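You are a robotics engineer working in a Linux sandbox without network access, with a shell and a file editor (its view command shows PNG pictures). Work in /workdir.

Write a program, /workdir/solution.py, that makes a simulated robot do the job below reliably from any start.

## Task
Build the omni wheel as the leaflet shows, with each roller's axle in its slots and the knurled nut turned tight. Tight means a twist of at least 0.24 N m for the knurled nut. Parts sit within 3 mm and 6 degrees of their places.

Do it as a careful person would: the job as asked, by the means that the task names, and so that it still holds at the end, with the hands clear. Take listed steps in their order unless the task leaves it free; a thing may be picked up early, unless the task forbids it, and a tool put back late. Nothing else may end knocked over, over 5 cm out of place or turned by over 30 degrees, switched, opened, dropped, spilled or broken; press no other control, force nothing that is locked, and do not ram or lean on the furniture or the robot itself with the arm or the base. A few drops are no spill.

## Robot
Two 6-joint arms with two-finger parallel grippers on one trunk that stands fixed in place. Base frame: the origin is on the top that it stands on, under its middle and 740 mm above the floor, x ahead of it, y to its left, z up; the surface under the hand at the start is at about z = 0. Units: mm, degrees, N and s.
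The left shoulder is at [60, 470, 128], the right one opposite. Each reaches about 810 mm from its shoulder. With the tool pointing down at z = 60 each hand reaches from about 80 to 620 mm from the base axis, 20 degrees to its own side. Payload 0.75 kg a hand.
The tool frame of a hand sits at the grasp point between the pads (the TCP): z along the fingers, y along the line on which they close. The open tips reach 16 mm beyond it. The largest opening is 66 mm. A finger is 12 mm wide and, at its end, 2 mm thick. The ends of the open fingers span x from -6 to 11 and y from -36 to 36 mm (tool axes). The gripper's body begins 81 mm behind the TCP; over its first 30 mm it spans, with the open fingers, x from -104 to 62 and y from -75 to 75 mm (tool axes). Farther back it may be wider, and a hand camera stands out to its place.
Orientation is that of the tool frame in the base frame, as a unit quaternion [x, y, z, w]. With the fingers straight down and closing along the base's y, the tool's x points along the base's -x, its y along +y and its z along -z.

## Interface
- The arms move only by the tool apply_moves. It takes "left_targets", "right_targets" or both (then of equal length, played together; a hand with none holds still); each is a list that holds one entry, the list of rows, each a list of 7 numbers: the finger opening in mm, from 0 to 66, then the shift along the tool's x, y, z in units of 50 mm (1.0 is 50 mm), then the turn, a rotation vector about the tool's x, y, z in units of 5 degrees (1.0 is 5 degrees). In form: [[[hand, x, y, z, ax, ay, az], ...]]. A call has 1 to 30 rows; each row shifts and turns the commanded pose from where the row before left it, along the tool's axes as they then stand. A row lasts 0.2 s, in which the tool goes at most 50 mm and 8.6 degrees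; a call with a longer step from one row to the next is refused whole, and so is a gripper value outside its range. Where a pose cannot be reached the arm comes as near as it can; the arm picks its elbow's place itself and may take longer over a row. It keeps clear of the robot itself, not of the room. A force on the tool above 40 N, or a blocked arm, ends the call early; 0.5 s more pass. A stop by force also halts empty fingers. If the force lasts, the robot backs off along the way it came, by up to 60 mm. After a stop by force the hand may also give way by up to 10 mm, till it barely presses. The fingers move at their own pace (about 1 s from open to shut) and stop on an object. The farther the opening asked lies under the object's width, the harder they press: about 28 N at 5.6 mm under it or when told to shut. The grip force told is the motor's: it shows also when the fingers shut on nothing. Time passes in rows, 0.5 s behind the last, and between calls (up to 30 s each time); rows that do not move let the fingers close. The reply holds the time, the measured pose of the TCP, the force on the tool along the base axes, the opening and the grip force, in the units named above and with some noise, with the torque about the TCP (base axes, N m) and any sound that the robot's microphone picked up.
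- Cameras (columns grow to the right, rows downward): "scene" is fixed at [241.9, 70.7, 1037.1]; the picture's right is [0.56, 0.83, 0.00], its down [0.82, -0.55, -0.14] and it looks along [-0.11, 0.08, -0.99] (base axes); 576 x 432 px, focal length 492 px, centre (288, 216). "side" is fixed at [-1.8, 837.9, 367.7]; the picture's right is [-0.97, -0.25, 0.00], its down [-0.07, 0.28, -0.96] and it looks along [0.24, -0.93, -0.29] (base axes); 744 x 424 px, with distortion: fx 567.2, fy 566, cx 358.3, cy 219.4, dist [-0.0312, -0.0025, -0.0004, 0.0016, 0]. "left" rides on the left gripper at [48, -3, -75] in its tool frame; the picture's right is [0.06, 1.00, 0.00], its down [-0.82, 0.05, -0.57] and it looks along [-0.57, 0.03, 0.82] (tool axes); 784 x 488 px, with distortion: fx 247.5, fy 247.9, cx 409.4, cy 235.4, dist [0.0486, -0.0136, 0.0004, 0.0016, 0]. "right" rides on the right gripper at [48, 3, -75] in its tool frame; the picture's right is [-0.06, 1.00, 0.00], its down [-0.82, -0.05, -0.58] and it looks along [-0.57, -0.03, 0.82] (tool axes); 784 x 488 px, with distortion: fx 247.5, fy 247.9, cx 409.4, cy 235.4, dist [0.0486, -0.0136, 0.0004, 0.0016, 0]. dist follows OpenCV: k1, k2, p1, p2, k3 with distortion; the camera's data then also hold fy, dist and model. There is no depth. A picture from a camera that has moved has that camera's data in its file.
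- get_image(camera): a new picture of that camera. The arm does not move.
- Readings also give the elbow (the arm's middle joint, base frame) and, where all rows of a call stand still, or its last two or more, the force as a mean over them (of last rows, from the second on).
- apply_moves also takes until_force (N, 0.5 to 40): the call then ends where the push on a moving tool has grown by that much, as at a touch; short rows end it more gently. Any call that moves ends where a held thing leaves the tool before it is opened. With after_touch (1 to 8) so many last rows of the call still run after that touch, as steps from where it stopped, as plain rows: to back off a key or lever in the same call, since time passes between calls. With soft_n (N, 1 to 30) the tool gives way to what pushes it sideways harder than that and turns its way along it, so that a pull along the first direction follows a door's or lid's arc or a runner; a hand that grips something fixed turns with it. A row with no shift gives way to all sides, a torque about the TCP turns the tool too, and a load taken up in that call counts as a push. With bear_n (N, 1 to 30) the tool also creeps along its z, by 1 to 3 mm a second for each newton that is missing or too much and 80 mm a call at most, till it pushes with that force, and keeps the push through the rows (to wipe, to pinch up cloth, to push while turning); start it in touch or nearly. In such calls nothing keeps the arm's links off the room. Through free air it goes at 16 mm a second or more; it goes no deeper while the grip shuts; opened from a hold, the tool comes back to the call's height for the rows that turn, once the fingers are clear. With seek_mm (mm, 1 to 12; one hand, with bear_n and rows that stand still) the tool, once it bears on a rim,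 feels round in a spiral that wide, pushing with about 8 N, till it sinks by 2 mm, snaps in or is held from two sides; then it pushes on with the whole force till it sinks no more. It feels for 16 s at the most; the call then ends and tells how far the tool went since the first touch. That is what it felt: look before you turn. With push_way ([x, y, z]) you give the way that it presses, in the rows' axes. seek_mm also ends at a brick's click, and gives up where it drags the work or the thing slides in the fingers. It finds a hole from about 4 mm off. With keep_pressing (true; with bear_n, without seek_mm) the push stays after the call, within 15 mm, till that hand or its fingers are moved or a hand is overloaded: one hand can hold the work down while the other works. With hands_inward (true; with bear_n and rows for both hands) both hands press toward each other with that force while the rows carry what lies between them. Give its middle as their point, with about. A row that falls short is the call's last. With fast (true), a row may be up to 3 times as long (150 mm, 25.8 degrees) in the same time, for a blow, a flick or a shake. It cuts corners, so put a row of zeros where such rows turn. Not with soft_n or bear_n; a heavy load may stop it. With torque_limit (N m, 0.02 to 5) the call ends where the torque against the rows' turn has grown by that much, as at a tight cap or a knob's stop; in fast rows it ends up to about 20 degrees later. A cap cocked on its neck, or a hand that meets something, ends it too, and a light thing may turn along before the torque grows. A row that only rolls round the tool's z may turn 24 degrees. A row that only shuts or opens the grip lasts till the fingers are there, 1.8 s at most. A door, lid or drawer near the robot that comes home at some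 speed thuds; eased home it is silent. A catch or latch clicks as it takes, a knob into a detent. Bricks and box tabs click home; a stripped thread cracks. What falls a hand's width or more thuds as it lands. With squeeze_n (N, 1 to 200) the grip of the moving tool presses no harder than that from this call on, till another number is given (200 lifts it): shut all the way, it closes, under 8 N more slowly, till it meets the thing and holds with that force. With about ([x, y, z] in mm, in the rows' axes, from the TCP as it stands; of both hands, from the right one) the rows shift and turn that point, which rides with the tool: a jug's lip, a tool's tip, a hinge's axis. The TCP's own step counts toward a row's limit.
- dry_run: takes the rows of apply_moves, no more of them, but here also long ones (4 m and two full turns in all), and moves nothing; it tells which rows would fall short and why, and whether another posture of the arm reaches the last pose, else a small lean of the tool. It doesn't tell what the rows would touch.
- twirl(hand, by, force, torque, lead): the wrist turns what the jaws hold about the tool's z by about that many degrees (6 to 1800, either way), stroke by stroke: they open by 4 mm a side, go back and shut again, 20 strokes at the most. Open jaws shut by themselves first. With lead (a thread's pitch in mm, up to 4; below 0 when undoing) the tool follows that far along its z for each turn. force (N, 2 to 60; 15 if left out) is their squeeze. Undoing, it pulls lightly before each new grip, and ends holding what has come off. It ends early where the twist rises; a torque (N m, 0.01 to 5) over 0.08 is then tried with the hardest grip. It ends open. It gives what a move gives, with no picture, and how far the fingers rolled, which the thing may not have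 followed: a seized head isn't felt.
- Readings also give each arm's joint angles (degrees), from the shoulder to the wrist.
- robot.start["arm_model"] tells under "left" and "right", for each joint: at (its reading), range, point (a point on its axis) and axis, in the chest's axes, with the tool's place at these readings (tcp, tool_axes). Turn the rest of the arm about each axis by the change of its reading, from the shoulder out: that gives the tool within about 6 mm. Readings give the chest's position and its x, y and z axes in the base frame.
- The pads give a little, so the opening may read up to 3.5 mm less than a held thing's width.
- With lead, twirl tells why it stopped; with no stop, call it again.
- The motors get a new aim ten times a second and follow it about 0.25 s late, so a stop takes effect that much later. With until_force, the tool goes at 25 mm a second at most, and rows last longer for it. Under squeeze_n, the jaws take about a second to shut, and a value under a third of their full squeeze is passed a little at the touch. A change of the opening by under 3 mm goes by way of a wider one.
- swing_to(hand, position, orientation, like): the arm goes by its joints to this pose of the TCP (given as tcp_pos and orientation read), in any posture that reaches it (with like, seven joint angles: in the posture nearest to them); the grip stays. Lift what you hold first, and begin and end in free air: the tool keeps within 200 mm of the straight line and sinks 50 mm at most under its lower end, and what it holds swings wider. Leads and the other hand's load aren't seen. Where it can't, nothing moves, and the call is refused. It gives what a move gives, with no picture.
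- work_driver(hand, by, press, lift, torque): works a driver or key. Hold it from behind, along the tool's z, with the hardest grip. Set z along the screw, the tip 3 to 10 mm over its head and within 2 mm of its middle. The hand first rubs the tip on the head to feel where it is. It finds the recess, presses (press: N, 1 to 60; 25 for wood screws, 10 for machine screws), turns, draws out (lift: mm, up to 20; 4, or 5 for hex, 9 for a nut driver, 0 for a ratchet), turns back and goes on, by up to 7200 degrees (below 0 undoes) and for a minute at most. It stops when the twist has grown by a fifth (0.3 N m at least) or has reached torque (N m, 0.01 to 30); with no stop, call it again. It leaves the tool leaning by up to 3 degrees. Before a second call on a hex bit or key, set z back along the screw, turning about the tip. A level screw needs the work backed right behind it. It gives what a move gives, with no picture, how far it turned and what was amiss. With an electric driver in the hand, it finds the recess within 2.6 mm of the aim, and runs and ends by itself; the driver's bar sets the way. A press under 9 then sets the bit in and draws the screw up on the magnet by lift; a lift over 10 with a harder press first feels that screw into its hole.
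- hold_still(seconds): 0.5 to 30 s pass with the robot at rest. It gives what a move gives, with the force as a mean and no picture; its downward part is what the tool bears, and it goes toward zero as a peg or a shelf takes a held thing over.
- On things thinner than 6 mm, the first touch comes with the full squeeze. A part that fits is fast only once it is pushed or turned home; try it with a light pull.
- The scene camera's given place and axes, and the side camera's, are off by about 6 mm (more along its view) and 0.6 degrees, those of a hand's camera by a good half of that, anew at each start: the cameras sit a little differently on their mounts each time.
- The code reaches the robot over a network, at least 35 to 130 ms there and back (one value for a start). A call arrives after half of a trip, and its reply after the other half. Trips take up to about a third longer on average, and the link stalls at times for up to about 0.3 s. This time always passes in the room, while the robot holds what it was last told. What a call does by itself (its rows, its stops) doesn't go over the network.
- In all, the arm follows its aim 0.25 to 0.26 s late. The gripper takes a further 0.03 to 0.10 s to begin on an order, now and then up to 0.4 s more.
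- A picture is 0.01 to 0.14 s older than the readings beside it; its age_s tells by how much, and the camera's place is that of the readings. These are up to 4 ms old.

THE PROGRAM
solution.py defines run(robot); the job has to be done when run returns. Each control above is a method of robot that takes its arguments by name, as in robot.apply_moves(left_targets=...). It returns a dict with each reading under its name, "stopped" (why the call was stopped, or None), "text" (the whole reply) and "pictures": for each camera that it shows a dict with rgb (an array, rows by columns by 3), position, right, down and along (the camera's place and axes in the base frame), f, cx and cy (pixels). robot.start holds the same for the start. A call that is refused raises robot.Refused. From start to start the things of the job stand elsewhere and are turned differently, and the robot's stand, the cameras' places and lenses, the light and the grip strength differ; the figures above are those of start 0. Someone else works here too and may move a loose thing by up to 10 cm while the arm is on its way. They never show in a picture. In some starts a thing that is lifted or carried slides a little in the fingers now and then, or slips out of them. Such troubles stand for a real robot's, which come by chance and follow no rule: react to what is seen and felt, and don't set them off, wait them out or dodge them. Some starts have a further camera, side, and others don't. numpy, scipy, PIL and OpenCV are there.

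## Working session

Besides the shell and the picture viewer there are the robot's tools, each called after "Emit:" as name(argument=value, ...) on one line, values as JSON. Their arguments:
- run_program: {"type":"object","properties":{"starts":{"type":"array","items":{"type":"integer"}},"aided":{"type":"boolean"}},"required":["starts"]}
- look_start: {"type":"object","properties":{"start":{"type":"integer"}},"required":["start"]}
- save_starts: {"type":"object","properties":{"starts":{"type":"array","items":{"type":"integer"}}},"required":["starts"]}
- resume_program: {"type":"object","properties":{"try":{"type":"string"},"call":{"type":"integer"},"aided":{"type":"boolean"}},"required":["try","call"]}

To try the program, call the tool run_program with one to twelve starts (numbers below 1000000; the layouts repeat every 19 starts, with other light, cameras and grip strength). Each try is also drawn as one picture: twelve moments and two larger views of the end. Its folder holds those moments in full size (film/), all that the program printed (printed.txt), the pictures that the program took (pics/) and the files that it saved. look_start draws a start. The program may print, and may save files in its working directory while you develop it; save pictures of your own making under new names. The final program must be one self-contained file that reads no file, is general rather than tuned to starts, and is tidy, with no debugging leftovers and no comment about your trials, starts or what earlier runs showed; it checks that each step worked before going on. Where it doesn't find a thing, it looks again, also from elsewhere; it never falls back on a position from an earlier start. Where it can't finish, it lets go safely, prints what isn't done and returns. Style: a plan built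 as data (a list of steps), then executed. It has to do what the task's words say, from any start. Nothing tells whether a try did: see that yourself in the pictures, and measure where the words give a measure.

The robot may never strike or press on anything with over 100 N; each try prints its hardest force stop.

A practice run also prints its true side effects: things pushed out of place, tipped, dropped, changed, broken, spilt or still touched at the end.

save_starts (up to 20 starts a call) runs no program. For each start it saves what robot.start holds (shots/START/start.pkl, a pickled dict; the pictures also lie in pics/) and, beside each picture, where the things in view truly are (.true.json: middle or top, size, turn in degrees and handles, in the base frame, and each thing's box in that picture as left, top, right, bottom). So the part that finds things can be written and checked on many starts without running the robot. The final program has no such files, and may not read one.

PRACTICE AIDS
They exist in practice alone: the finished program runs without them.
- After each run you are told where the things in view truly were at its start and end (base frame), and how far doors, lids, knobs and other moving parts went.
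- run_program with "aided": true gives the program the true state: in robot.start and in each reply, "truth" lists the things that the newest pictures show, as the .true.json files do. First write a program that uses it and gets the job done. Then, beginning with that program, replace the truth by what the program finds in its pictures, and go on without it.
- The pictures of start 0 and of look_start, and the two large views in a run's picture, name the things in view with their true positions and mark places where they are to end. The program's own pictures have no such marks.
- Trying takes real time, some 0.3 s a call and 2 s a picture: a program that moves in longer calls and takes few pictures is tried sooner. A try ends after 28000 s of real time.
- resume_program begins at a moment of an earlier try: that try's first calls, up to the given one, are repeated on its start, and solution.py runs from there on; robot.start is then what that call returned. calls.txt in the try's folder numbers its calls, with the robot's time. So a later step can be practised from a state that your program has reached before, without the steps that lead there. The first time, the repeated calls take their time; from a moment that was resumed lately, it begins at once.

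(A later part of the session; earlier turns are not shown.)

```bash
cd /workdir && awk '$1>=362' runs/024_start4/trace.txt | grep -v "seat \|fit blue" | cut -c1-150 | head -130
```

```text
362   623       set_grip 26.0 -> 32.0
362   623   stroke right
363   624       press right 13 F[ 6.4 11.3 13. ]
364   628       turn 294 stop False roll 150 twist 0.08 F[ 5.3  8.2 14. ] (317.6 -2.3 55.2 h97.0 t0.5)
365   629       press right -13 F[1.8 2.9 0.6]
366   630       set_grip 44.0 -> 44.0
367   630       fit orange fit((317.2 -2.6 16.5 h15.3 t0.3),235,0.91)
367   630       see_nut 37.2 true [([315.0, 0.0, 44.0], 143.0, 0)]
367   630   grip_nut right -150.00 26.00
368   633       turn -300 stop False roll -149 twist 0.06 F[ 3.9  3.9 -1.5] (317.8 -0.9 59.1 h36.1 t0.2)
369   634       nudge z58.5 miss [ 0.4 -0.7  2.9] F[ 7.9 13.9  0.2]
370   636       nudge z58.5 miss [0.5 0.3 0.7] F[ 4.4  6.6 -3.5]
371   637       set_grip 26.0 -> 32.4
371   637   stroke right
372   638       press right 13 F[3.8 7.9 9.9]
373   642       STOPPED stopped in row 13 (right hand): the torque grew by the amount asked; the commanded pose is now the measured one
373   642       turn 294 stop True roll 115 twist -0.06 F[-0.3 -0.7  0.7] (315.7 -4.6 57.1 h132.3 t0.4)
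374   643       set_grip 44.0 -> 44.0
375   643       fit orange fit((316.8 -5.5 16.6 h12.6 t0.5),249,0.89)
375   643       see_nut 36.5 true [([314.0, -3.0, 43.0], -117.0, 0)]
375   643 tighten
375   643   grip_nut right 114.69 0 2
376   644       turn 0 stop False roll 115 twist 0.01 F[1.8 0.8 0.4] (315.9 -4.7 57.1 h132.6 t0.4)
377   645       nudge z58.5 miss [ 1.3 -1.4  4. ] F[2.  5.  0.3]
378   646       nudge z58.5 miss [-0.4 -0.3  4.6] F[ 1.8  3.9 -2. ]
379   647       nudge z58.5 miss [-0.1 -0.2  4.2] F[ 5.3  9.8 -1. ]
380   648       set_grip 0.0 -> 32.8
381   652     move left to (251.0 142.2 150.0 h124.7 t3.6) miss [ 0.5  0.7 -0.7] roll 0
382   656     sweep left tip [276.2  96.2 111.3] q [ 60.9  -5.8 132.7   1.5   2.5  -1.2] F[ 5.  -7.2 -0.1]
383   659     sweep left tip [306.1  46.2  47.1] q [ 61.1  12.4 124.2  -0.9  -6.4   1. ] F[-3.  7.  2.]
388   666     press left 11 F[-1.2  0.8 26.7]
388   666   twist_nut right
389   667       turn 3 stop False roll 123 twist 0.16 F[-1.7 -2.8 -6.9] (317.8 -8.8 56.6 h123.7 t0.5)
390   669       turn 3 stop False roll 126 twist 0.18 F[-3.3 -5.6 -7.3] (317.0 -8.7 56.7 h121.1 t0.6)
391   671       turn 3 stop False roll 129 twist 0.26 F[-0.4 -0.1 -5.3] (316.5 -9.2 55.8 h118.1 t0.7)
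392   673       turn 3 stop False roll 131 twist 0.30 F[ 1.6  4.8 -2.6] (315.7 -9.0 55.6 h115.6 t0.7)
393   674       turn 3 stop False roll 134 twist 0.30 F[ 1.7  3.1 -4.9] (315.0 -8.9 55.2 h112.6 t0.7)
394   676       turn 3 stop False roll 137 twist 0.31 F[-2.4  0.  -7.7] (314.3 -8.5 55.1 h109.6 t0.7)
395   678       turn 3 stop False roll 140 twist 0.34 F[ 0.2  2.9 -4.6] (313.2 -8.1 55.3 h106.7 t0.7)
396   680       turn 3 stop False roll 143 twist 0.38 F[-1.2  1.8 -4.6] (312.7 -7.9 55.2 h103.7 t0.8)
397   682       turn 3 stop False roll 146 twist 0.29 F[-3.3 -1.5 -7.4] (312.4 -7.9 55.3 h100.7 t0.7)
398   684       turn 3 stop False roll 150 twist 0.27 F[-0.4  3.1 -3.6] (312.2 -7.8 55.3 h97.4 t0.7)
399   685       turn 3 stop False roll 153 twist 0.21 F[-1.4  1.7 -5.6] (312.2 -7.7 55.4 h94.5 t0.7)
399   685     = 0.34
400   686     set_grip 44.0 -> 44.4
401   687     turn -39 stop False roll 115 twist 0.00 F[ 2.   3.7 -1.8] (317.4 -8.3 57.8 h131.5 t0.2)
402   688     set_grip 0.0 -> 32.8
402   688   twist_nut right
403   690       turn 3 stop False roll 117 twist 0.20 F[-8.1 -9.7 -3.1] (316.0 -9.0 58.2 h130.1 t0.6)
404   692       turn 3 stop False roll 120 twist 0.17 F[-0.8 -2.4 -1. ] (315.6 -9.0 58.0 h126.9 t0.6)
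405   694       turn 3 stop False roll 123 twist 0.20 F[3.7 6.4 2. ] (315.3 -8.9 57.9 h124.2 t0.5)
406   696       turn 3 stop False roll 126 twist 0.22 F[ 0.1  1.2 -0.6] (315.2 -8.9 57.9 h120.8 t0.5)
407   698       turn 3 stop False roll 129 twist 0.16 F[-6.6 -9.3 -1.4] (314.6 -8.8 58.6 h117.7 t0.6)
408   700       turn 3 stop False roll 131 twist 0.38 F[-0.5  0.1  0.4] (313.7 -8.3 58.8 h115.5 t0.6)
409   701       turn 3 stop False roll 134 twist 0.37 F[-7.4 -7.7 -0.6] (312.1 -7.3 58.5 h112.7 t0.6)
410   703       turn 3 stop False roll 137 twist 0.40 F[-7.6 -7.4 -1.1] (311.0 -6.7 58.2 h110.0 t0.6)
411   705       turn 3 stop False roll 140 twist 0.44 F[-5.5 -1.8  0.6] (310.1 -6.1 58.3 h107.2 t0.6)
412   707       turn 3 stop False roll 143 twist 0.42 F[-6.8 -3.3 -0.5] (309.3 -5.6 58.1 h104.5 t0.6)
413   708       turn 3 stop False roll 146 twist 0.44 F[-6.6 -4.8 -0.9] (308.6 -5.3 58.4 h101.6 t0.6)
413   708     = 0.42
414   709     set_grip 44.0 -> 44.4
415   710     turn -33 stop False roll 115 twist 0.01 F[ 4.2  7.1 -1.5] (317.0 -6.8 59.6 h131.4 t0.2)
416   712     set_grip 0.0 -> 32.0
416   712   twist_nut right
417   713       turn 3 stop False roll 116 twist 0.42 F[ 1.7  3.7 -0.3] (316.8 -8.5 59.4 h130.8 t0.3)
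418   715       turn 3 stop False roll 120 twist 0.13 F[1.3 1.  0.1] (317.5 -10.2 59.7 h126.3 t0.5)
419   717       turn 3 stop False roll 123 twist 0.21 F[ 0.8 -1.4  0.2] (317.6 -10.7 59.5 h123.9 t0.6)
420   719       turn 3 stop False roll 125 twist 0.21 F[-0.7 -3.3  0.2] (318.1 -11.9 59.4 h121.1 t0.8)
421   721       turn 3 stop False roll 128 twist 0.35 F[-3.2 -8.8  0. ] (318.0 -12.4 59.6 h118.2 t0.9)
422   722       turn 3 stop False roll 131 twist 0.37 F[ -6.8 -14.9   0.2] (318.2 -13.2 59.6 h115.4 t1.1)
423   724       turn 3 stop False roll 135 twist 0.18 F[ 4.4 -1.   1.9] (323.8 -15.2 59.7 h110.9 t1.0)
424   726       turn 3 stop False roll 138 twist 0.22 F[ 1.  -4.   0.3] (322.6 -14.0 59.7 h108.3 t0.8)
425   728       turn 3 stop False roll 140 twist 0.30 F[4.  1.8 1. ] (320.5 -12.5 59.7 h105.9 t0.6)
426   729       STOPPED stopped in row 6 (right hand): the held thing left the tool; the commanded pose is now the measured one
426   729       !! turn stopped in row 6 (right hand): the held thing left the tool; the commanded pose is now the measured one
426   729     !! twist_nut stopped in row 6 (right hand): the held thing left the tool; the commanded pose is now the measured one
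427   732     sweep left tip [313.9  36.5  89. ] q [ 61.2   8.6 123.4   2.9  -7.9  -3.1] F[-0.5 -1.9 -5.1]
428   735     sweep left tip [282.9  92.8 144.1] q [ 60.5  -9.1 132.8  -1.7  -0.3   1.4] F[ 3.6 -7.4 -2. ]
429   739     sweep left tip [248.4 145.5 160.8] q [59.1  0.9 99.2 -0.1 74.  -0.1] F[-6.   7.1 -4.2]
429   739   !! tighten stopped in row 6 (right hand): the held thing left the tool; the commanded pose is now the measured one
429   739 free_hands
431   743 survey
431   743   search lower hub
432   747         resume
434   749         move left to (270.0 470.0 250.0 h180.0 t0.0) miss [0.7 1.  3.6] roll 2
435   754         resume
437   756         move right to (270.0 -470.0 250.0 h180.0 t0.0) miss [-0.5 -0.3  3.2] roll 6
438   756           fit orange fit((320.6 11.8 16.0 h2.7 t0.0),74,0.86)
438   756         notice [holder@(306.7 230.2 0.0 h0.4 t0.0) lower hub@(320.6 11.8 0.0 h2.7 t0.0)]
438   756       overlook leaflet (498.0 8.0 0.0 h6.0 t0.0) bin [482. 434.]
438   756 inspect
439   763     move left to (328.0 -1.2 105.0 h119.6 t0.0) miss [ 3.4  0.6 10.7] roll 2
440   763     fit orange fit((320.1 10.9 16.7 h2.4 t0.5),277,0.80)
440   763     see_nut 34.6 true [([317.0, 13.0, 43.0], -143.0, 0)]
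440   763   = {0, 1, 2, 3, 4, 5} True 34.57619535985265
440   763 tighten
440   763   grip_nut left -130.06 0 2
441   769       move left to (320.8 12.8 98.5 h-110.4 t0.0) miss [0.1 1.  7.8] roll -128
442   769       fit orange fit((319.7 11.5 16.5 h2.6 t0.3),242,0.85)
442   769       see_nut 34.0 true [([317.0, 13.0, 43.0], -143.0, 0)]
444   772       nudge z68.5 miss [-0.5 -0.3 -4.3] F[ 4.  -7.7  3.4]
445   773       nudge z68.5 miss [-1.3 -0.8 -2.3] F[0.4 0.1 1.2]
446   774       nudge z68.5 miss [-1.1  0.4 -1.1] F[-5.1 10.7 -1.2]
447   775       turn -2 stop False roll -130 twist -0.03 F[-6.8 13.3 -3. ] (320.1 14.9 68.4 h-109.1 t0.1)
448   777       nudge z58.5 miss [ 1.  -0.8 -3.3] F[0.1 0.8 3.6]
449   778       nudge z58.5 miss [ 1.1 -1.2 -1.7] F[ 1.9 -2.8  3.5]
450   779       nudge z58.5 miss [-0.8 -0.3  1.5] F[ 2.  -3.2  2.9]
451   780       set_grip 0.0 -> 32.8
452   784     move right to (226.1 -116.3 150.0 h-106.2 t4.2) miss [0.7 1.8 6.1] roll 0
453   788     sweep right tip [249.3 -71.9 104.4] q [ 63.4  -3.8 131.7  -1.4   2.2   1.4] F[ 3.5  6.4 -1.3]
454   791     sweep right tip [274.7 -21.3  38.7] q [ 62.9  14.1 122.9  -1.4  -6.    1.3] F[-1.4 -6.6  2.7]
459   797     press right 11 F[ 0.9  1.9 26.4]
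459   797   twist_nut left
460   799       turn 3 stop False roll -127 twist 0.42 F[ 2.  -5.7  7.4] (321.1 14.0 56.5 h-111.9 t0.2)
461   801       turn 3 stop False roll -124 twist 0.35 F[-4.8  9.1  0.9] (321.6 14.1 56.3 h-115.1 t0.3)
462   803       turn 3 stop False roll -120 twist 0.30 F[ 4.  -6.1  9.8] (322.1 14.3 56.2 h-118.3 t0.3)
463   804       turn 3 stop False roll -117 twist 0.25 F[ 4.8 -6.5  8.7] (322.4 14.6 56.2 h-121.5 t0.5)
464   806       turn 3 stop False roll -114 twist 0.22 F[-2.2  7.5  0.6] (322.8 14.6 56.1 h-124.5 t0.5)
465   808       turn 3 stop False roll -111 twist 0.16 F[ 2.8 -2.4  5.3] (323.5 14.9 56.3 h-127.9 t0.5)
466   810       turn 3 stop False roll -108 twist 0.30 F[-1.3  6.3  0.6] (323.8 14.9 56.3 h-130.1 t0.5)
467   812       turn 3 stop False roll -106 twist 0.43 F[-0.7  5.6  1.4] (324.3 14.9 56.0 h-132.6 t0.5)
468   814       turn 3 stop False roll -103 twist 0.47 F[ 0.2  3.8 -0.7] (324.8 14.8 56.0 h-135.1 t0.6)
469   815       turn 3 stop False roll -100 twist 0.59 F[ 6.3 -8.   5.4] (325.2 14.4 56.1 h-138.2 t0.7)
470   817       turn 3 stop False roll -97 twist 0.46 F[2.  0.8 0.8] (325.8 14.4 56.0 h-141.5 t0.8)
470   817     = 0.47
471   818     set_grip 44.0 -> 44.0
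472   819     turn -35 stop False roll -129 twist 0.00 F[-5.6 10.  -0.5] (319.3 14.8 53.9 h-109.5 t0.5)
473   820     set_grip 0.0 -> 32.0
473   820   twist_nut left
474   822       turn 3 stop False roll -129 twist 0.43 F[ 1.5 -2.1  2.5] (321.4 14.5 54.0 h-109.9 t0.4)
```

```bash
cd /workdir && ls -la src dev && wc -l src/*.py
```

```text
dev:
total 460
drwxr-xr-x 2 agent agent   4096 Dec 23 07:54 .
drwxr-xr-x 9 agent agent   4096 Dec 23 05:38 ..
-rw-r--r-- 1 agent agent    367 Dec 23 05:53 an10.py
-rw-r--r-- 1 agent agent   1118 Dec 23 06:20 an15.py
-rw-r--r-- 1 agent agent   1151 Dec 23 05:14 an6.py
-rw-r--r-- 1 agent agent   2000 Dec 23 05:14 an6b.py
-rw-r--r-- 1 agent agent   1264 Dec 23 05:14 an6c.py
-rw-r--r-- 1 agent agent    274 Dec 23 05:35 an6d.py
-rw-r--r-- 1 agent agent    489 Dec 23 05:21 an7.py
-rw-r--r-- 1 agent agent    340 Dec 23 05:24 an8.py
-rw-r--r-- 1 agent agent    395 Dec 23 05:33 an9.py
-rw-r--r-- 1 agent agent   3440 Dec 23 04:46 base.py
-rw-r--r-- 1 agent agent 121123 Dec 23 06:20 d15.pkl
-rw-r--r-- 1 agent agent   5792 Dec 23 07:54 debug.py
-rw-r--r-- 1 agent agent   3636 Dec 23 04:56 fing.py
-rw-r--r-- 1 agent agent   2534 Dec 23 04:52 fit_lower.py
-rw-r--r-- 1 agent agent   1583 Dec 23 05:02 fit_roller.py
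-rw-r--r-- 1 agent agent   1368 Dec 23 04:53 fit_upper.py
-rw-r--r-- 1 agent agent   1145 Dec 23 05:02 hand.py
-rw-r--r-- 1 agent agent   1214 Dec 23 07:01 hand2.py
-rw-r--r-- 1 agent agent    869 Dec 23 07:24 hv.py
-rw-r--r-- 1 agent agent   1434 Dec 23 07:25 hv2.py
-rw-r--r-- 1 agent agent   1203 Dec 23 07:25 hv3.py
-rw-r--r-- 1 agent agent    577 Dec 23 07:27 hv4.py
-rw-r--r-- 1 agent agent    534 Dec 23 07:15 lay.py
-rw-r--r-- 1 agent agent    787 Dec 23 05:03 leaf.py
-rw-r--r-- 1 agent agent    635 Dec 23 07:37 leaf2.py
-rw-r--r-- 1 agent agent  83396 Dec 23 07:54 lib.py
-rw-r--r-- 1 agent agent   2962 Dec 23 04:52 lower.pkl
-rw-r--r-- 1 agent agent    938 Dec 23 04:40 mont.py
-rw-r--r-- 1 agent agent  44358 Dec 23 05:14 out6.pkl
-rw-r--r-- 1 agent agent   1060 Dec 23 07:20 pole.py
-rw-r--r-- 1 agent agent   2176 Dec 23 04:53 rect.py
-rw-r--r-- 1 agent agent   1503 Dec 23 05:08 t_calib.py
-rw-r--r-- 1 agent agent   2701 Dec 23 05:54 t_common.py
-rw-r--r-- 1 agent agent   1127 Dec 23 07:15 t_data.py
-rw-r--r-- 1 agent agent    823 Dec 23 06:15 t_kp.py
-rw-r--r-- 1 agent agent   1459 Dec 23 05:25 t_land.py
-rw-r--r-- 1 agent agent   2304 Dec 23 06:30 t_nut.py
-rw-r--r-- 1 agent agent   2112 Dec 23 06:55 t_nut2.py
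-rw-r--r-- 1 agent agent   4035 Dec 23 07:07 t_nut3.py
-rw-r--r-- 1 agent agent   2599 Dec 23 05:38 t_roll.py
-rw-r--r-- 1 agent agent   1366 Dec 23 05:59 t_state.py
-rw-r--r-- 1 agent agent    994 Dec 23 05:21 t_tol.py
-rw-r--r-- 1 agent agent   3390 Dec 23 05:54 t_top.py
-rw-r--r-- 1 agent agent   1836 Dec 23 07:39 tdet.py
-rw-r--r-- 1 agent agent   1647 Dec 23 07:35 tdet2.py
-rw-r--r-- 1 agent agent    747 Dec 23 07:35 tdet3.py
-rw-r--r-- 1 agent agent   1603 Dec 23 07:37 tnut.py
-rw-r--r-- 1 agent agent   1675 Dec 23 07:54 tplan.py
-rw-r--r-- 1 agent agent   1226 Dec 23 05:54 u.py
-rw-r--r-- 1 agent agent   1826 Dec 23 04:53 upper.pkl
-rw-r--r-- 1 agent agent   8338 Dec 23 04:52 vis0.py

src:
total 104
drwxr-xr-x 2 agent agent  4096 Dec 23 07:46 .
drwxr-xr-x 9 agent agent  4096 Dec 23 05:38 ..
-rw-r--r-- 1 agent agent  4781 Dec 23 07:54 a_geometry.py
-rw-r--r-- 1 agent agent 14625 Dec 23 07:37 b_vision.py
-rw-r--r-- 1 agent agent  7110 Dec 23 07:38 c_search.py
-rw-r--r-- 1 agent agent  8099 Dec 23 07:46 d_room.py
-rw-r--r-- 1 agent agent 10931 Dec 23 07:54 e_arm.py
-rw-r--r-- 1 agent agent 16491 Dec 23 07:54 f_bench.py
-rw-r--r-- 1 agent agent 19550 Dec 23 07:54 g_job.py
-rw-r--r-- 1 agent agent  1809 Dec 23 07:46 h_plan.py
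  157 src/a_geometry.py
  300 src/b_vision.py
  139 src/c_search.py
  162 src/d_room.py
  250 src/e_arm.py
  320 src/f_bench.py
  418 src/g_job.py
   36 src/h_plan.py
 1782 total
```

```bash
cd /workdir && cat src/a_geometry.py src/b_vision.py
```

```text
"""Builds the omni wheel of the leaflet: lower hub, six rollers, upper hub, knurled nut.

The arms' readings are some millimetres and degrees off, so every part is placed by sight:
shape models are fitted to the hand cameras' pictures, which gives each part's pose relative
to the fingers.  Lengths are in mm, angles in degrees, poses are 4 x 4 matrices.
"""
import itertools
import math
from collections import Counter, namedtuple
from contextlib import contextmanager, suppress

import cv2
import numpy as np
from scipy.optimize import least_squares
from scipy.spatial.transform import Rotation

# ---------------------------------------------------------------------------- poses

UP = np.array([0.0, 0.0, 1.0])
DOWN = np.diag([-1.0, 1.0, -1.0])


def rx(deg):
    c, s = math.cos(math.radians(deg)), math.sin(math.radians(deg))
    return np.array([[1, 0, 0], [0, c, -s], [0, s, c]])


def ry(deg):
    c, s = math.cos(math.radians(deg)), math.sin(math.radians(deg))
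    return np.array([[c, 0, s], [0, 1, 0], [-s, 0, c]])


def rz(deg):
    c, s = math.cos(math.radians(deg)), math.sin(math.radians(deg))
    return np.array([[c, -s, 0], [s, c, 0], [0, 0, 1]])


def pose(turn=None, place=(0, 0, 0)):
    T = np.eye(4)
    if turn is not None:
        T[:3, :3] = turn
    T[:3, 3] = place
    return T


def shift(x=0.0, y=0.0, z=0.0):
    return pose(None, (x, y, z))


def inv(T):
    return pose(T[:3, :3].T, -T[:3, :3].T @ T[:3, 3])


def carry(T, points):
    return np.asarray(points) @ T[:3, :3].T + T[:3, 3]


def from_six(v):
    """Pose from a shift and a rotation vector."""
    return pose(Rotation.from_rotvec(v[3:6], degrees=True).as_matrix(), v[:3])


def to_six(T):
    return np.r_[T[:3, 3], Rotation.from_matrix(T[:3, :3]).as_rotvec(degrees=True)]


def norm(v):
    return float(np.linalg.norm(v))


def wrap(deg, period=360.0):
    return (deg + period / 2) % period - period / 2


def heading(T):
    return math.degrees(math.atan2(T[1, 0], T[0, 0]))


def tilt(T):
    return math.degrees(math.acos(min(1.0, abs(T[2, 2]))))


def flat(T, z=0.0):
    """The pose laid level at height z."""
    return pose(rz(heading(T)), (T[0, 3], T[1, 3], z))


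def apart(A, B):
    """Distance between two poses as seen from above."""
    return norm(A[:2, 3] - B[:2, 3])


def turn_between(A, B):
    return norm(to_six(inv(A) @ B)[3:])


def ramp(values, low, high):
    return np.clip((values - low) / (high - low), 0, 1).astype(np.float32)


# ---------------------------------------------------------------------------- kinematics

SIGN = {"left": -1.0, "right": 1.0}
UPPER_ARM, ELBOW_CRANK = math.hypot(60, 300), math.degrees(math.atan2(60, 300))
FOREARM, HAND = 300.0, 199.8
JOINT_LOW = np.array([-165.0, -100.0, 40.0, -70.0, 14.0, -160.0])
JOINT_HIGH = np.array([165.0, 66.0, 171.0, 70.0, 120.0, 160.0])


def shoulder(side):
    return np.array([60.0, -470.0 * SIGN[side], 128.0])


def forward(side, q):
    """Tool pose for six joint angles."""
    s = SIGN[side]
    swing = rz(s * q[0])
    elbow = shoulder(side) + swing @ ry(q[1] + ELBOW_CRANK)[:, 2] * UPPER_ARM
    fore = swing @ ry(q[1] + q[2])
    turn = fore @ rz(s * q[3]) @ ry(q[4]) @ rz(s * q[5])
    return pose(turn, elbow + fore[:, 2] * FOREARM + turn[:, 2] * HAND)


def inverse(side, T):
    """Joint angles (elbow up) for a tool pose; beyond reach the arm comes out stretched."""
    s = SIGN[side]
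    w = T[:3, 3] - T[:3, 2] * HAND - shoulder(side)
    swing = math.degrees(math.atan2(w[1], w[0]))
    c = float(np.clip((w @ w - UPPER_ARM ** 2 - FOREARM ** 2) / (2 * UPPER_ARM * FOREARM), -1, 1))
    bend = math.acos(c)
    lean = math.atan2(math.hypot(w[0], w[1]), w[2]) - math.atan2(FOREARM * math.sin(bend), UPPER_ARM + FOREARM * c)
    lift, elbow = math.degrees(lean) - ELBOW_CRANK, math.degrees(bend) + ELBOW_CRANK
    M = (rz(swing) @ ry(lift + elbow)).T @ T[:3, :3]
    wrist = np.degrees([s * math.atan2(M[1, 2], M[0, 2]), math.acos(np.clip(M[2, 2], -1, 1)),
                        s * math.atan2(M[2, 1], -M[2, 0])])
    return np.r_[s * swing, lift, elbow, wrist]


def reaches(side, T, spare=0.0):
    q = inverse(side, T)
    return bool((q > JOINT_LOW + spare).all() and (q < JOINT_HIGH - spare).all())


def to_polar(side, T):
    """A pose as swing and radius about the shoulder, height, two leans and the hand's roll."""
    x, y = T[:2, 3] - shoulder(side)[:2]
    swing = math.degrees(math.atan2(y, x))
    turn = Rotation.from_matrix((rz(swing) @ DOWN).T @ T[:3, :3]).as_euler("XYZ", degrees=True)
    return np.r_[swing, math.hypot(x, y), T[2, 3], turn]


def from_polar(side, polar):
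    swing, radius, z, a, b, roll = polar
    place = shoulder(side) * [1, 1, 0] + rz(swing) @ [radius, 0, z]
    return pose(rz(swing) @ DOWN @ rx(a) @ ry(b) @ rz(roll), place)


# ---------------------------------------------------------------------------- pictures

def sample(image, uv):
    uv = np.asarray(uv, np.float32)
    return cv2.remap(image, uv[..., 0], uv[..., 1], cv2.INTER_LINEAR, borderMode=cv2.BORDER_REPLICATE)


def disc(size):
    return cv2.getStructuringElement(cv2.MORPH_ELLIPSE, (size, size))


class Picture:
    """A picture with its lens, its camera's pose and a map for each colour of the job."""

    def __init__(self, data, camera=None):
        self.image = data["rgb"].astype(np.float32)
        self.size = np.array(self.image.shape[1::-1])
        self.focal = np.array([data["f"], data.get("fy", data["f"])])
        self.centre = np.array([data["cx"], data["cy"]])
        self.lens = np.array(data.get("dist", np.zeros(5)), float)
        if camera is None:
            axes = np.array([data["right"], data["down"], data["along"]]).T
            camera = pose(Rotation.from_matrix(axes).as_matrix(), data["position"])
        self.camera = camera
        self.hidden = np.zeros(self.image.shape[:2], np.uint8)
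        smooth = cv2.GaussianBlur(self.image, (0, 0), 0.7)
        pixels = smooth[::4, ::4].reshape(-1, 3)
        level = pixels.mean(1)
        grey = (level > 0.55 * np.percentile(level, 90)) & (np.ptp(pixels, axis=1) < 0.3 * level)
        balanced = smooth / np.median(pixels[grey] if grey.any() else pixels + 1, 0)
        red, green, blue = np.log(balanced + 0.05).transpose(2, 0, 1)
        light = balanced.max(2).astype(np.float32)
        colour = ramp(np.abs(blue - red), 0.2, 0.5)
        warm, yellow = ramp(red - blue, 0.25, 0.75), ramp((green - blue) / np.maximum(red - blue, 0.1), 0.62, 0.7)
        dark = ramp(light, 0.68, 0.48)
        self.maps = {"blue": ramp(blue - red, 0.08, 0.38), "orange": warm * (1 - yellow), "yellow": warm * yellow,
                     "black": dark * (1 - colour), "light": light,
                     "cream": ramp((red + green) / 2 - blue, 0.03, 0.09) * (1 - warm) * (1 - dark)}
        self.blackness = (-2.0 * np.log(light + 0.05) - colour).astype(np.float32)

    def pixel(self, points):
        """Pixels of points given in the camera's frame."""
        depth = np.maximum(points[..., 2], 1.0)
        x, y = points[..., 0] / depth, points[..., 1] / depth
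        r2 = x * x + y * y
        k1, k2, p1, p2, k3 = self.lens
        r = np.minimum(r2, 4.0)
        gain = 1 + r * (k1 + r * (k2 + r * k3))
        return np.stack([x * gain + 2 * p1 * x * y + p2 * (r2 + 2 * x * x),
                         y * gain + 2 * p2 * x * y + p1 * (r2 + 2 * y * y)], -1) * self.focal + self.centre

    def project(self, points):
        """Pixels of points in the room, and whether each lies in the picture."""
        local = carry(inv(self.camera), points)
        uv = self.pixel(local)
        return uv, (uv >= 0).all(-1) & (uv <= self.size - 1).all(-1) & (local[..., 2] > 5)

    def at(self, points, *names):
        """Whether a grid of points in the room is in free view, and these maps' values there."""
        uv, seen = self.project(points)
        seen &= sample(self.hidden, uv) == 0
        return [seen] + [sample(self.maps[name], uv) * seen for name in names]

    def hide(self, shape, T, margin=1):
        """Leaves out of all fits what the shape covers at the pose T."""
        self.hidden |= cv2.dilate(shape.mask(self, inv(self.camera) @ T), np.ones((2 * margin + 1,) * 2, np.uint8))


# ---------------------------------------------------------------------------- shapes

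class Loft:
    """A solid spanned by rings of equally many corners, each running counter-clockwise."""

    def __init__(self, rings):
        self.corners = V = np.asarray(rings, float)
        W = np.roll(V, -1, 1)
        self.normals = np.cross(W[1:] - V[:-1], V[1:] - W[:-1])
        self.middles = (V[1:] + V[:-1] + W[1:] + W[:-1]) / 4
        self.caps = [-np.cross(V[0], W[0]).sum(0), np.cross(V[-1], W[-1]).sum(0)]

    def moved(self, T):
        return Loft(carry(T, self.corners))

    def facing(self, eye):
        return np.einsum("ijk,ijk->ij", self.normals, eye - self.middles) > 0

    def rim(self, eye):
        """Both ends of the edges that part faces turned to the eye from faces turned away."""
        V, front = self.corners, self.facing(eye)
        count = V.shape[1]
        caps = [np.full(count, normal @ (eye - V[i, 0]) > 0) for normal, i in zip(self.caps, (0, -1))]
        bands = np.vstack([caps[0], front, caps[1]])
        i, j = np.nonzero(bands[1:] != bands[:-1])
        k, m = np.nonzero(front != np.roll(front, 1, 1))
        a, b = np.vstack([V[i, j], V[k + 1, m]]), np.vstack([V[i, (j + 1) % count], V[k, m]])
        keep = np.r_[bands[1:][i, j], front[k, m]][:, None]
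        return np.where(keep, a, b), np.where(keep, b, a)

    def paint(self, picture, T, mask):
        uv = np.round(np.clip(picture.pixel(carry(T, self.corners)), -3000, 3000) * 16).astype(np.int32)
        nxt = np.roll(uv, -1, 1)
        for quad in np.stack([uv[:-1], nxt[:-1], nxt[1:], uv[1:]], 2)[self.facing(inv(T)[:3, 3])]:
            cv2.fillConvexPoly(mask, quad, 1, cv2.LINE_8, 4)
        for cap in (uv[0], uv[-1]):
            cv2.fillPoly(mask, [cap], 1, cv2.LINE_8, 4)


def ring(xy, z):
    return np.c_[xy, np.full(len(xy), z)]


def prism(xy, low, high):
    return Loft([ring(xy, low), ring(xy, high)])


def circle(radius, count=36, start=0.0):
    angles = np.radians(start + np.arange(count) * 360.0 / count)
    return radius * np.c_[np.cos(angles), np.sin(angles)]


def oblong(x, y):
    return np.array([[-x, -y], [x, -y], [x, y], [-x, y]], float)


def star(half_gap):
    """Outline of a hub from one side of the gap that opens along +x."""
    half = np.array(half_gap, float)
    start = math.asin(half[-1, 1] / HUB_RADIUS)
    angles = np.linspace(start, math.pi / 3 - start, 6)
    sector = np.vstack([half[::-1] * [1, -1], half, HUB_RADIUS * np.c_[np.cos(angles), np.sin(angles)]])
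    return np.vstack([sector @ rz(60 * k)[:2, :2].T for k in range(6)])


class Shape:
    """The solids whose outline is fitted, further ones that only hide it, and its colour."""

    def __init__(self, colour, solids, others=()):
        self.colour, self.solids, self.others = colour, list(solids), list(others)

    def mask(self, picture, T):
        """Pixels covered by the shape at the pose T in the camera's frame."""
        mask = np.zeros(picture.size[::-1], np.uint8)
        for solid in self.solids + self.others:
            solid.paint(picture, T, mask)
        return mask


HUB_RADIUS, BOSS_RADIUS, NUT_RADIUS, NUT_HEIGHT, ROLLER_RADIUS, SLOT_RADIUS = 61.0, 22.0, 17.0, 15.0, 11.5, 52.0
# Heights in the built wheel: the axles, the undersides of the upper hub and of the nut, the bolt's end.
AXLE_HEIGHT, UPPER_SEAT, NUT_SEAT, BOLT_TOP = 12.0, 16.0, 36.0, 46.0
GAP = [(25.0, 8.52), (38.5, 15.83)]
SLOT = [(49.6, 15.83), (49.6, 22.7), (54.4, 22.7), (54.4, 15.83)]
ALONG_X = pose(np.array([[0.0, 0, 1], [1, 0, 0], [0, 1, 0]]))

LOWER_HUB = Shape("blue", [prism(star(GAP), 0, 10), prism(star(GAP + SLOT), 10, 14.6)],
                  [prism(circle(14, 6, 30), 14, 23), prism(circle(6.3, 16), 23, BOLT_TOP)])
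UPPER_HUB = Shape("orange", [prism(star(GAP), 0, 8.0), prism(circle(BOSS_RADIUS, 48), 8.0, 18.8)])
NUT = Shape("yellow", [Loft([ring(circle(NUT_RADIUS - bevel, 48), z)
                             for bevel, z in ((1, 0), (0, 1), (0, NUT_HEIGHT - 1), (1, NUT_HEIGHT))])])
ROLLER = Shape("black", [Loft([ring(circle(ROLLER_RADIUS - 1.8 * t * t, 40), 15 * t)
                               for t in np.linspace(-1, 1, 7)]).moved(ALONG_X)],
               [prism(circle(2.4, 12), -22, 22).moved(ALONG_X)])
HOLDER = Shape("cream", [prism(oblong(64, 66), 0, 5)], [prism(oblong(52, 54), 5, 21)])
SHEET = pose(np.array([[0.0, 0, -1], [-1, 0, 0], [0, 1, 0]]) @ rx(-28))
LEAFLET = Shape("cream", [prism(oblong(214, 153) + [0, 149], -2, 0).moved(SHEET)])
TIP = 16.0


def slot(k):
    """Where the k-th roller belongs, in the lower hub's frame."""
    return pose(rz(60 * k)) @ pose(rz(90), (SLOT_RADIUS, 0, AXLE_HEIGHT))


def with_rollers(shape, slots, z=0.0):
    """The shape, whose underside lies z above the lower hub's, as hidden by the rollers in these slots."""
    body = Loft([ring(circle(radius, 12), x) for x, radius in ((-16, 10.6), (0, 12.5), (16, 10.6))])
    seats = [shift(z=-z) @ slot(k) @ ALONG_X for k in slots]
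    return Shape(shape.colour, shape.solids, shape.others + [body.moved(T) for T in seats])


WHEEL = with_rollers(UPPER_HUB, range(6), UPPER_SEAT)


def fingers(opening):
    """The fingers in the tool's frame; only their ends have a true outline."""
    tip = TIP, [(-1.93, 0), (8, 0), (8, 1.67), (-1.93, 1.67)]
    middle = -20, [(-14.7, 3.46), (12, 3.46), (15.22, 17.24), (-6.7, 17.24)]
    root = -52, [(-28, 4), (17, 4), (22, 34), (-28, 34)]
    carriage = [(-36, 14), (21.5, 14), (21.5, 44), (-36, 44)]

    def lofts(*sections):
        return [Loft([ring((np.array(xy) + [0, opening / 2])[::side] * [1, side], z) for z, xy in sections])
                for side in (1, -1)]

    return Shape("black", lofts(middle, tip), lofts(root, middle) + lofts((-68, carriage), (-36, carriage)))


# ---------------------------------------------------------------------------- fitting shapes to pictures

def outline(picture, T, shape, spacing=2.5):
    """Points of the shape's visible outline, with their pixels and outward directions."""
    a, b = (np.vstack(part) for part in zip(*(solid.rim(inv(T)[:3, 3]) for solid in shape.solids)))
    length = np.linalg.norm(picture.pixel(carry(T, a)) - picture.pixel(carry(T, b)), axis=1)
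    ends = np.cumsum(np.minimum(length, 150.0))
    marks = np.arange(spacing / 2, ends[-1], spacing)
    edge = np.searchsorted(ends, marks)
    points = b[edge] + (a - b)[edge] * ((ends[edge] - marks) / np.minimum(length[edge], 150.0))[:, None]
    uv = picture.pixel(carry(T, points))
    along = picture.pixel(carry(T, points + 0.01 * (b - a)[edge])) - uv
    out = along[:, ::-1] * [-1, 1] / (np.linalg.norm(along, axis=1, keepdims=True) + 1e-12)

    def covered(mask, distance):
        at = np.clip(np.round(uv + distance * out).astype(int), 0, picture.size - 1)
        return mask[at[:, 1], at[:, 0]] > 0

    own = shape.mask(picture, T)
    keep = (uv > 4).all(1) & (uv < picture.size - 5).all(1) & ~covered(own, 1.8) & ~covered(own, 3.5)
    keep &= ~(covered(picture.hidden, -2.5) | covered(picture.hidden, 0) | covered(picture.hidden, 2.5))
    return points[keep], uv[keep], out[keep]


def find_edges(picture, colour, uv, out, reach):
    """How far along each direction the colour ends, and whether it was seen to end."""
    steps = np.arange(-reach - 3, reach + 3.01, 0.5)
    grid = uv[:, None] + steps[None, :, None] * out[:, None]
    across = (out[:, ::-1] * [-1, 1])[:, None]
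    rgb = sum(sample(picture.image, grid + k * across) for k in (-1, 0, 1)) / 3
    slope = np.pad(np.linalg.norm(rgb[:, 2:] - rgb[:, :-2], axis=2), ((0, 0), (1, 1)))
    inside = sample(picture.maps[colour], grid)
    level = sample(picture.blackness, grid) if colour == "black" else inside
    drop = np.pad(np.minimum(level[:, :-8] - level[:, 8:], 1) * (inside[:, :-8] > 0.45), ((0, 0), (4, 4)))
    peak = (slope >= np.roll(slope, 1, 1)) & (slope > np.roll(slope, -1, 1)) & (drop > 0.4)
    score = peak * drop * np.sqrt(np.minimum(slope, 25)) * np.exp(-0.5 * (steps / (0.8 * reach)) ** 2)
    rows, best = np.arange(len(uv)), score.argmax(1).clip(1, len(steps) - 2)
    before, top, after = (slope[rows, best + k] for k in (-1, 0, 1))
    return steps[best] + 0.25 * (before - after) / np.minimum(before - 2 * top + after, -1e-6), score[rows, best] > 0


class Fit:
    """A shape's pose in the room; how many outline points agree, what share they are, how sure the pose is."""

    def __init__(self, T, count=0, share=0.0, spread=None):
        self.pose, self.count, self.share = T, count, share
        self.spread = np.full(6, np.inf) if spread is None else spread

    def good(self, count, share):
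        return self.count >= count and self.share >= share


def fit_shape(picture, shape, guess, doubt, reaches=(10, 7, 4, 3, 2), prior=None):
    """Moves the shape from the guess till its outline lies on the picture's edges.

    doubt: how far the shape may lie from the prior (else the guess), along and about its own axes.
    """
    T = inv(picture.camera) @ guess
    anchor = inv(inv(picture.camera) @ (guess if prior is None else prior))
    stiffness = 1 / np.asarray(doubt, float) ** 2
    for reach in reaches:
        points, uv, out = outline(picture, T, shape)
        total = len(points)
        if total < 8:
            return Fit(guess)
        offset, seen = find_edges(picture, shape.colour, uv, out, reach)
        if seen.sum() < 8:
            return Fit(guess)
        points, edges, out = points[seen], (uv + out * offset[:, None])[seen], out[seen]
        noise = max(reach / 5, 0.4)
        for _ in range(4):
            uv = picture.pixel(carry(T, points))
            miss = ((edges - uv) * out).sum(1)
            J = np.stack([((picture.pixel(carry(T @ probe, points)) - uv) * out).sum(1) for probe in PROBES], 1) * 100
            weight = 1 / (noise * (1 + (miss / (1.5 * noise)) ** 2)) ** 2
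            H = J.T @ (J * weight[:, None]) + np.diag(stiffness)
            T = T @ from_six(np.linalg.solve(H, J.T @ (weight * miss) - stiffness * to_six(anchor @ T)))
    count = int((np.abs(miss) < 0.9).sum())
    return Fit(picture.camera @ T, count, count / total, np.sqrt(np.diag(np.linalg.inv(H))))


PROBES = [from_six(0.01 * axis) for axis in np.eye(6)]


def fit_near(picture, shape, guess, doubt, slack):
    """Fits an outline that lies within slack of the guess; from afar, height and tilt are taken as guessed."""
    distance = norm(picture.camera[:3, 3] - guess[:3, 3])
    if distance > 450:
        doubt = np.array(doubt) * [1, 1, 0, 0, 0, 1] + 0.01
    reach = float(np.clip(slack * picture.focal[0] / distance, 3, 14))
    return fit_shape(picture, shape, guess, doubt, np.round(np.geomspace(reach, 2, 2 + int(reach ** 0.5))))


def best_guess(picture, shape, guess, others):
    """Of the poses `others`, all near the guess, the one whose outline best parts the colour from the rest."""
    points, _, out = outline(picture, inv(picture.camera) @ guess, shape, 4.0)
    if not len(points):
        return guess
    uv = picture.project(np.stack([carry(T, points) for T in others]))[0]
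    colour = picture.maps[shape.colour]
    return others[int((sample(colour, uv - 2.5 * out) - sample(colour, uv + 2.5 * out)).sum(1).argmax())]
```

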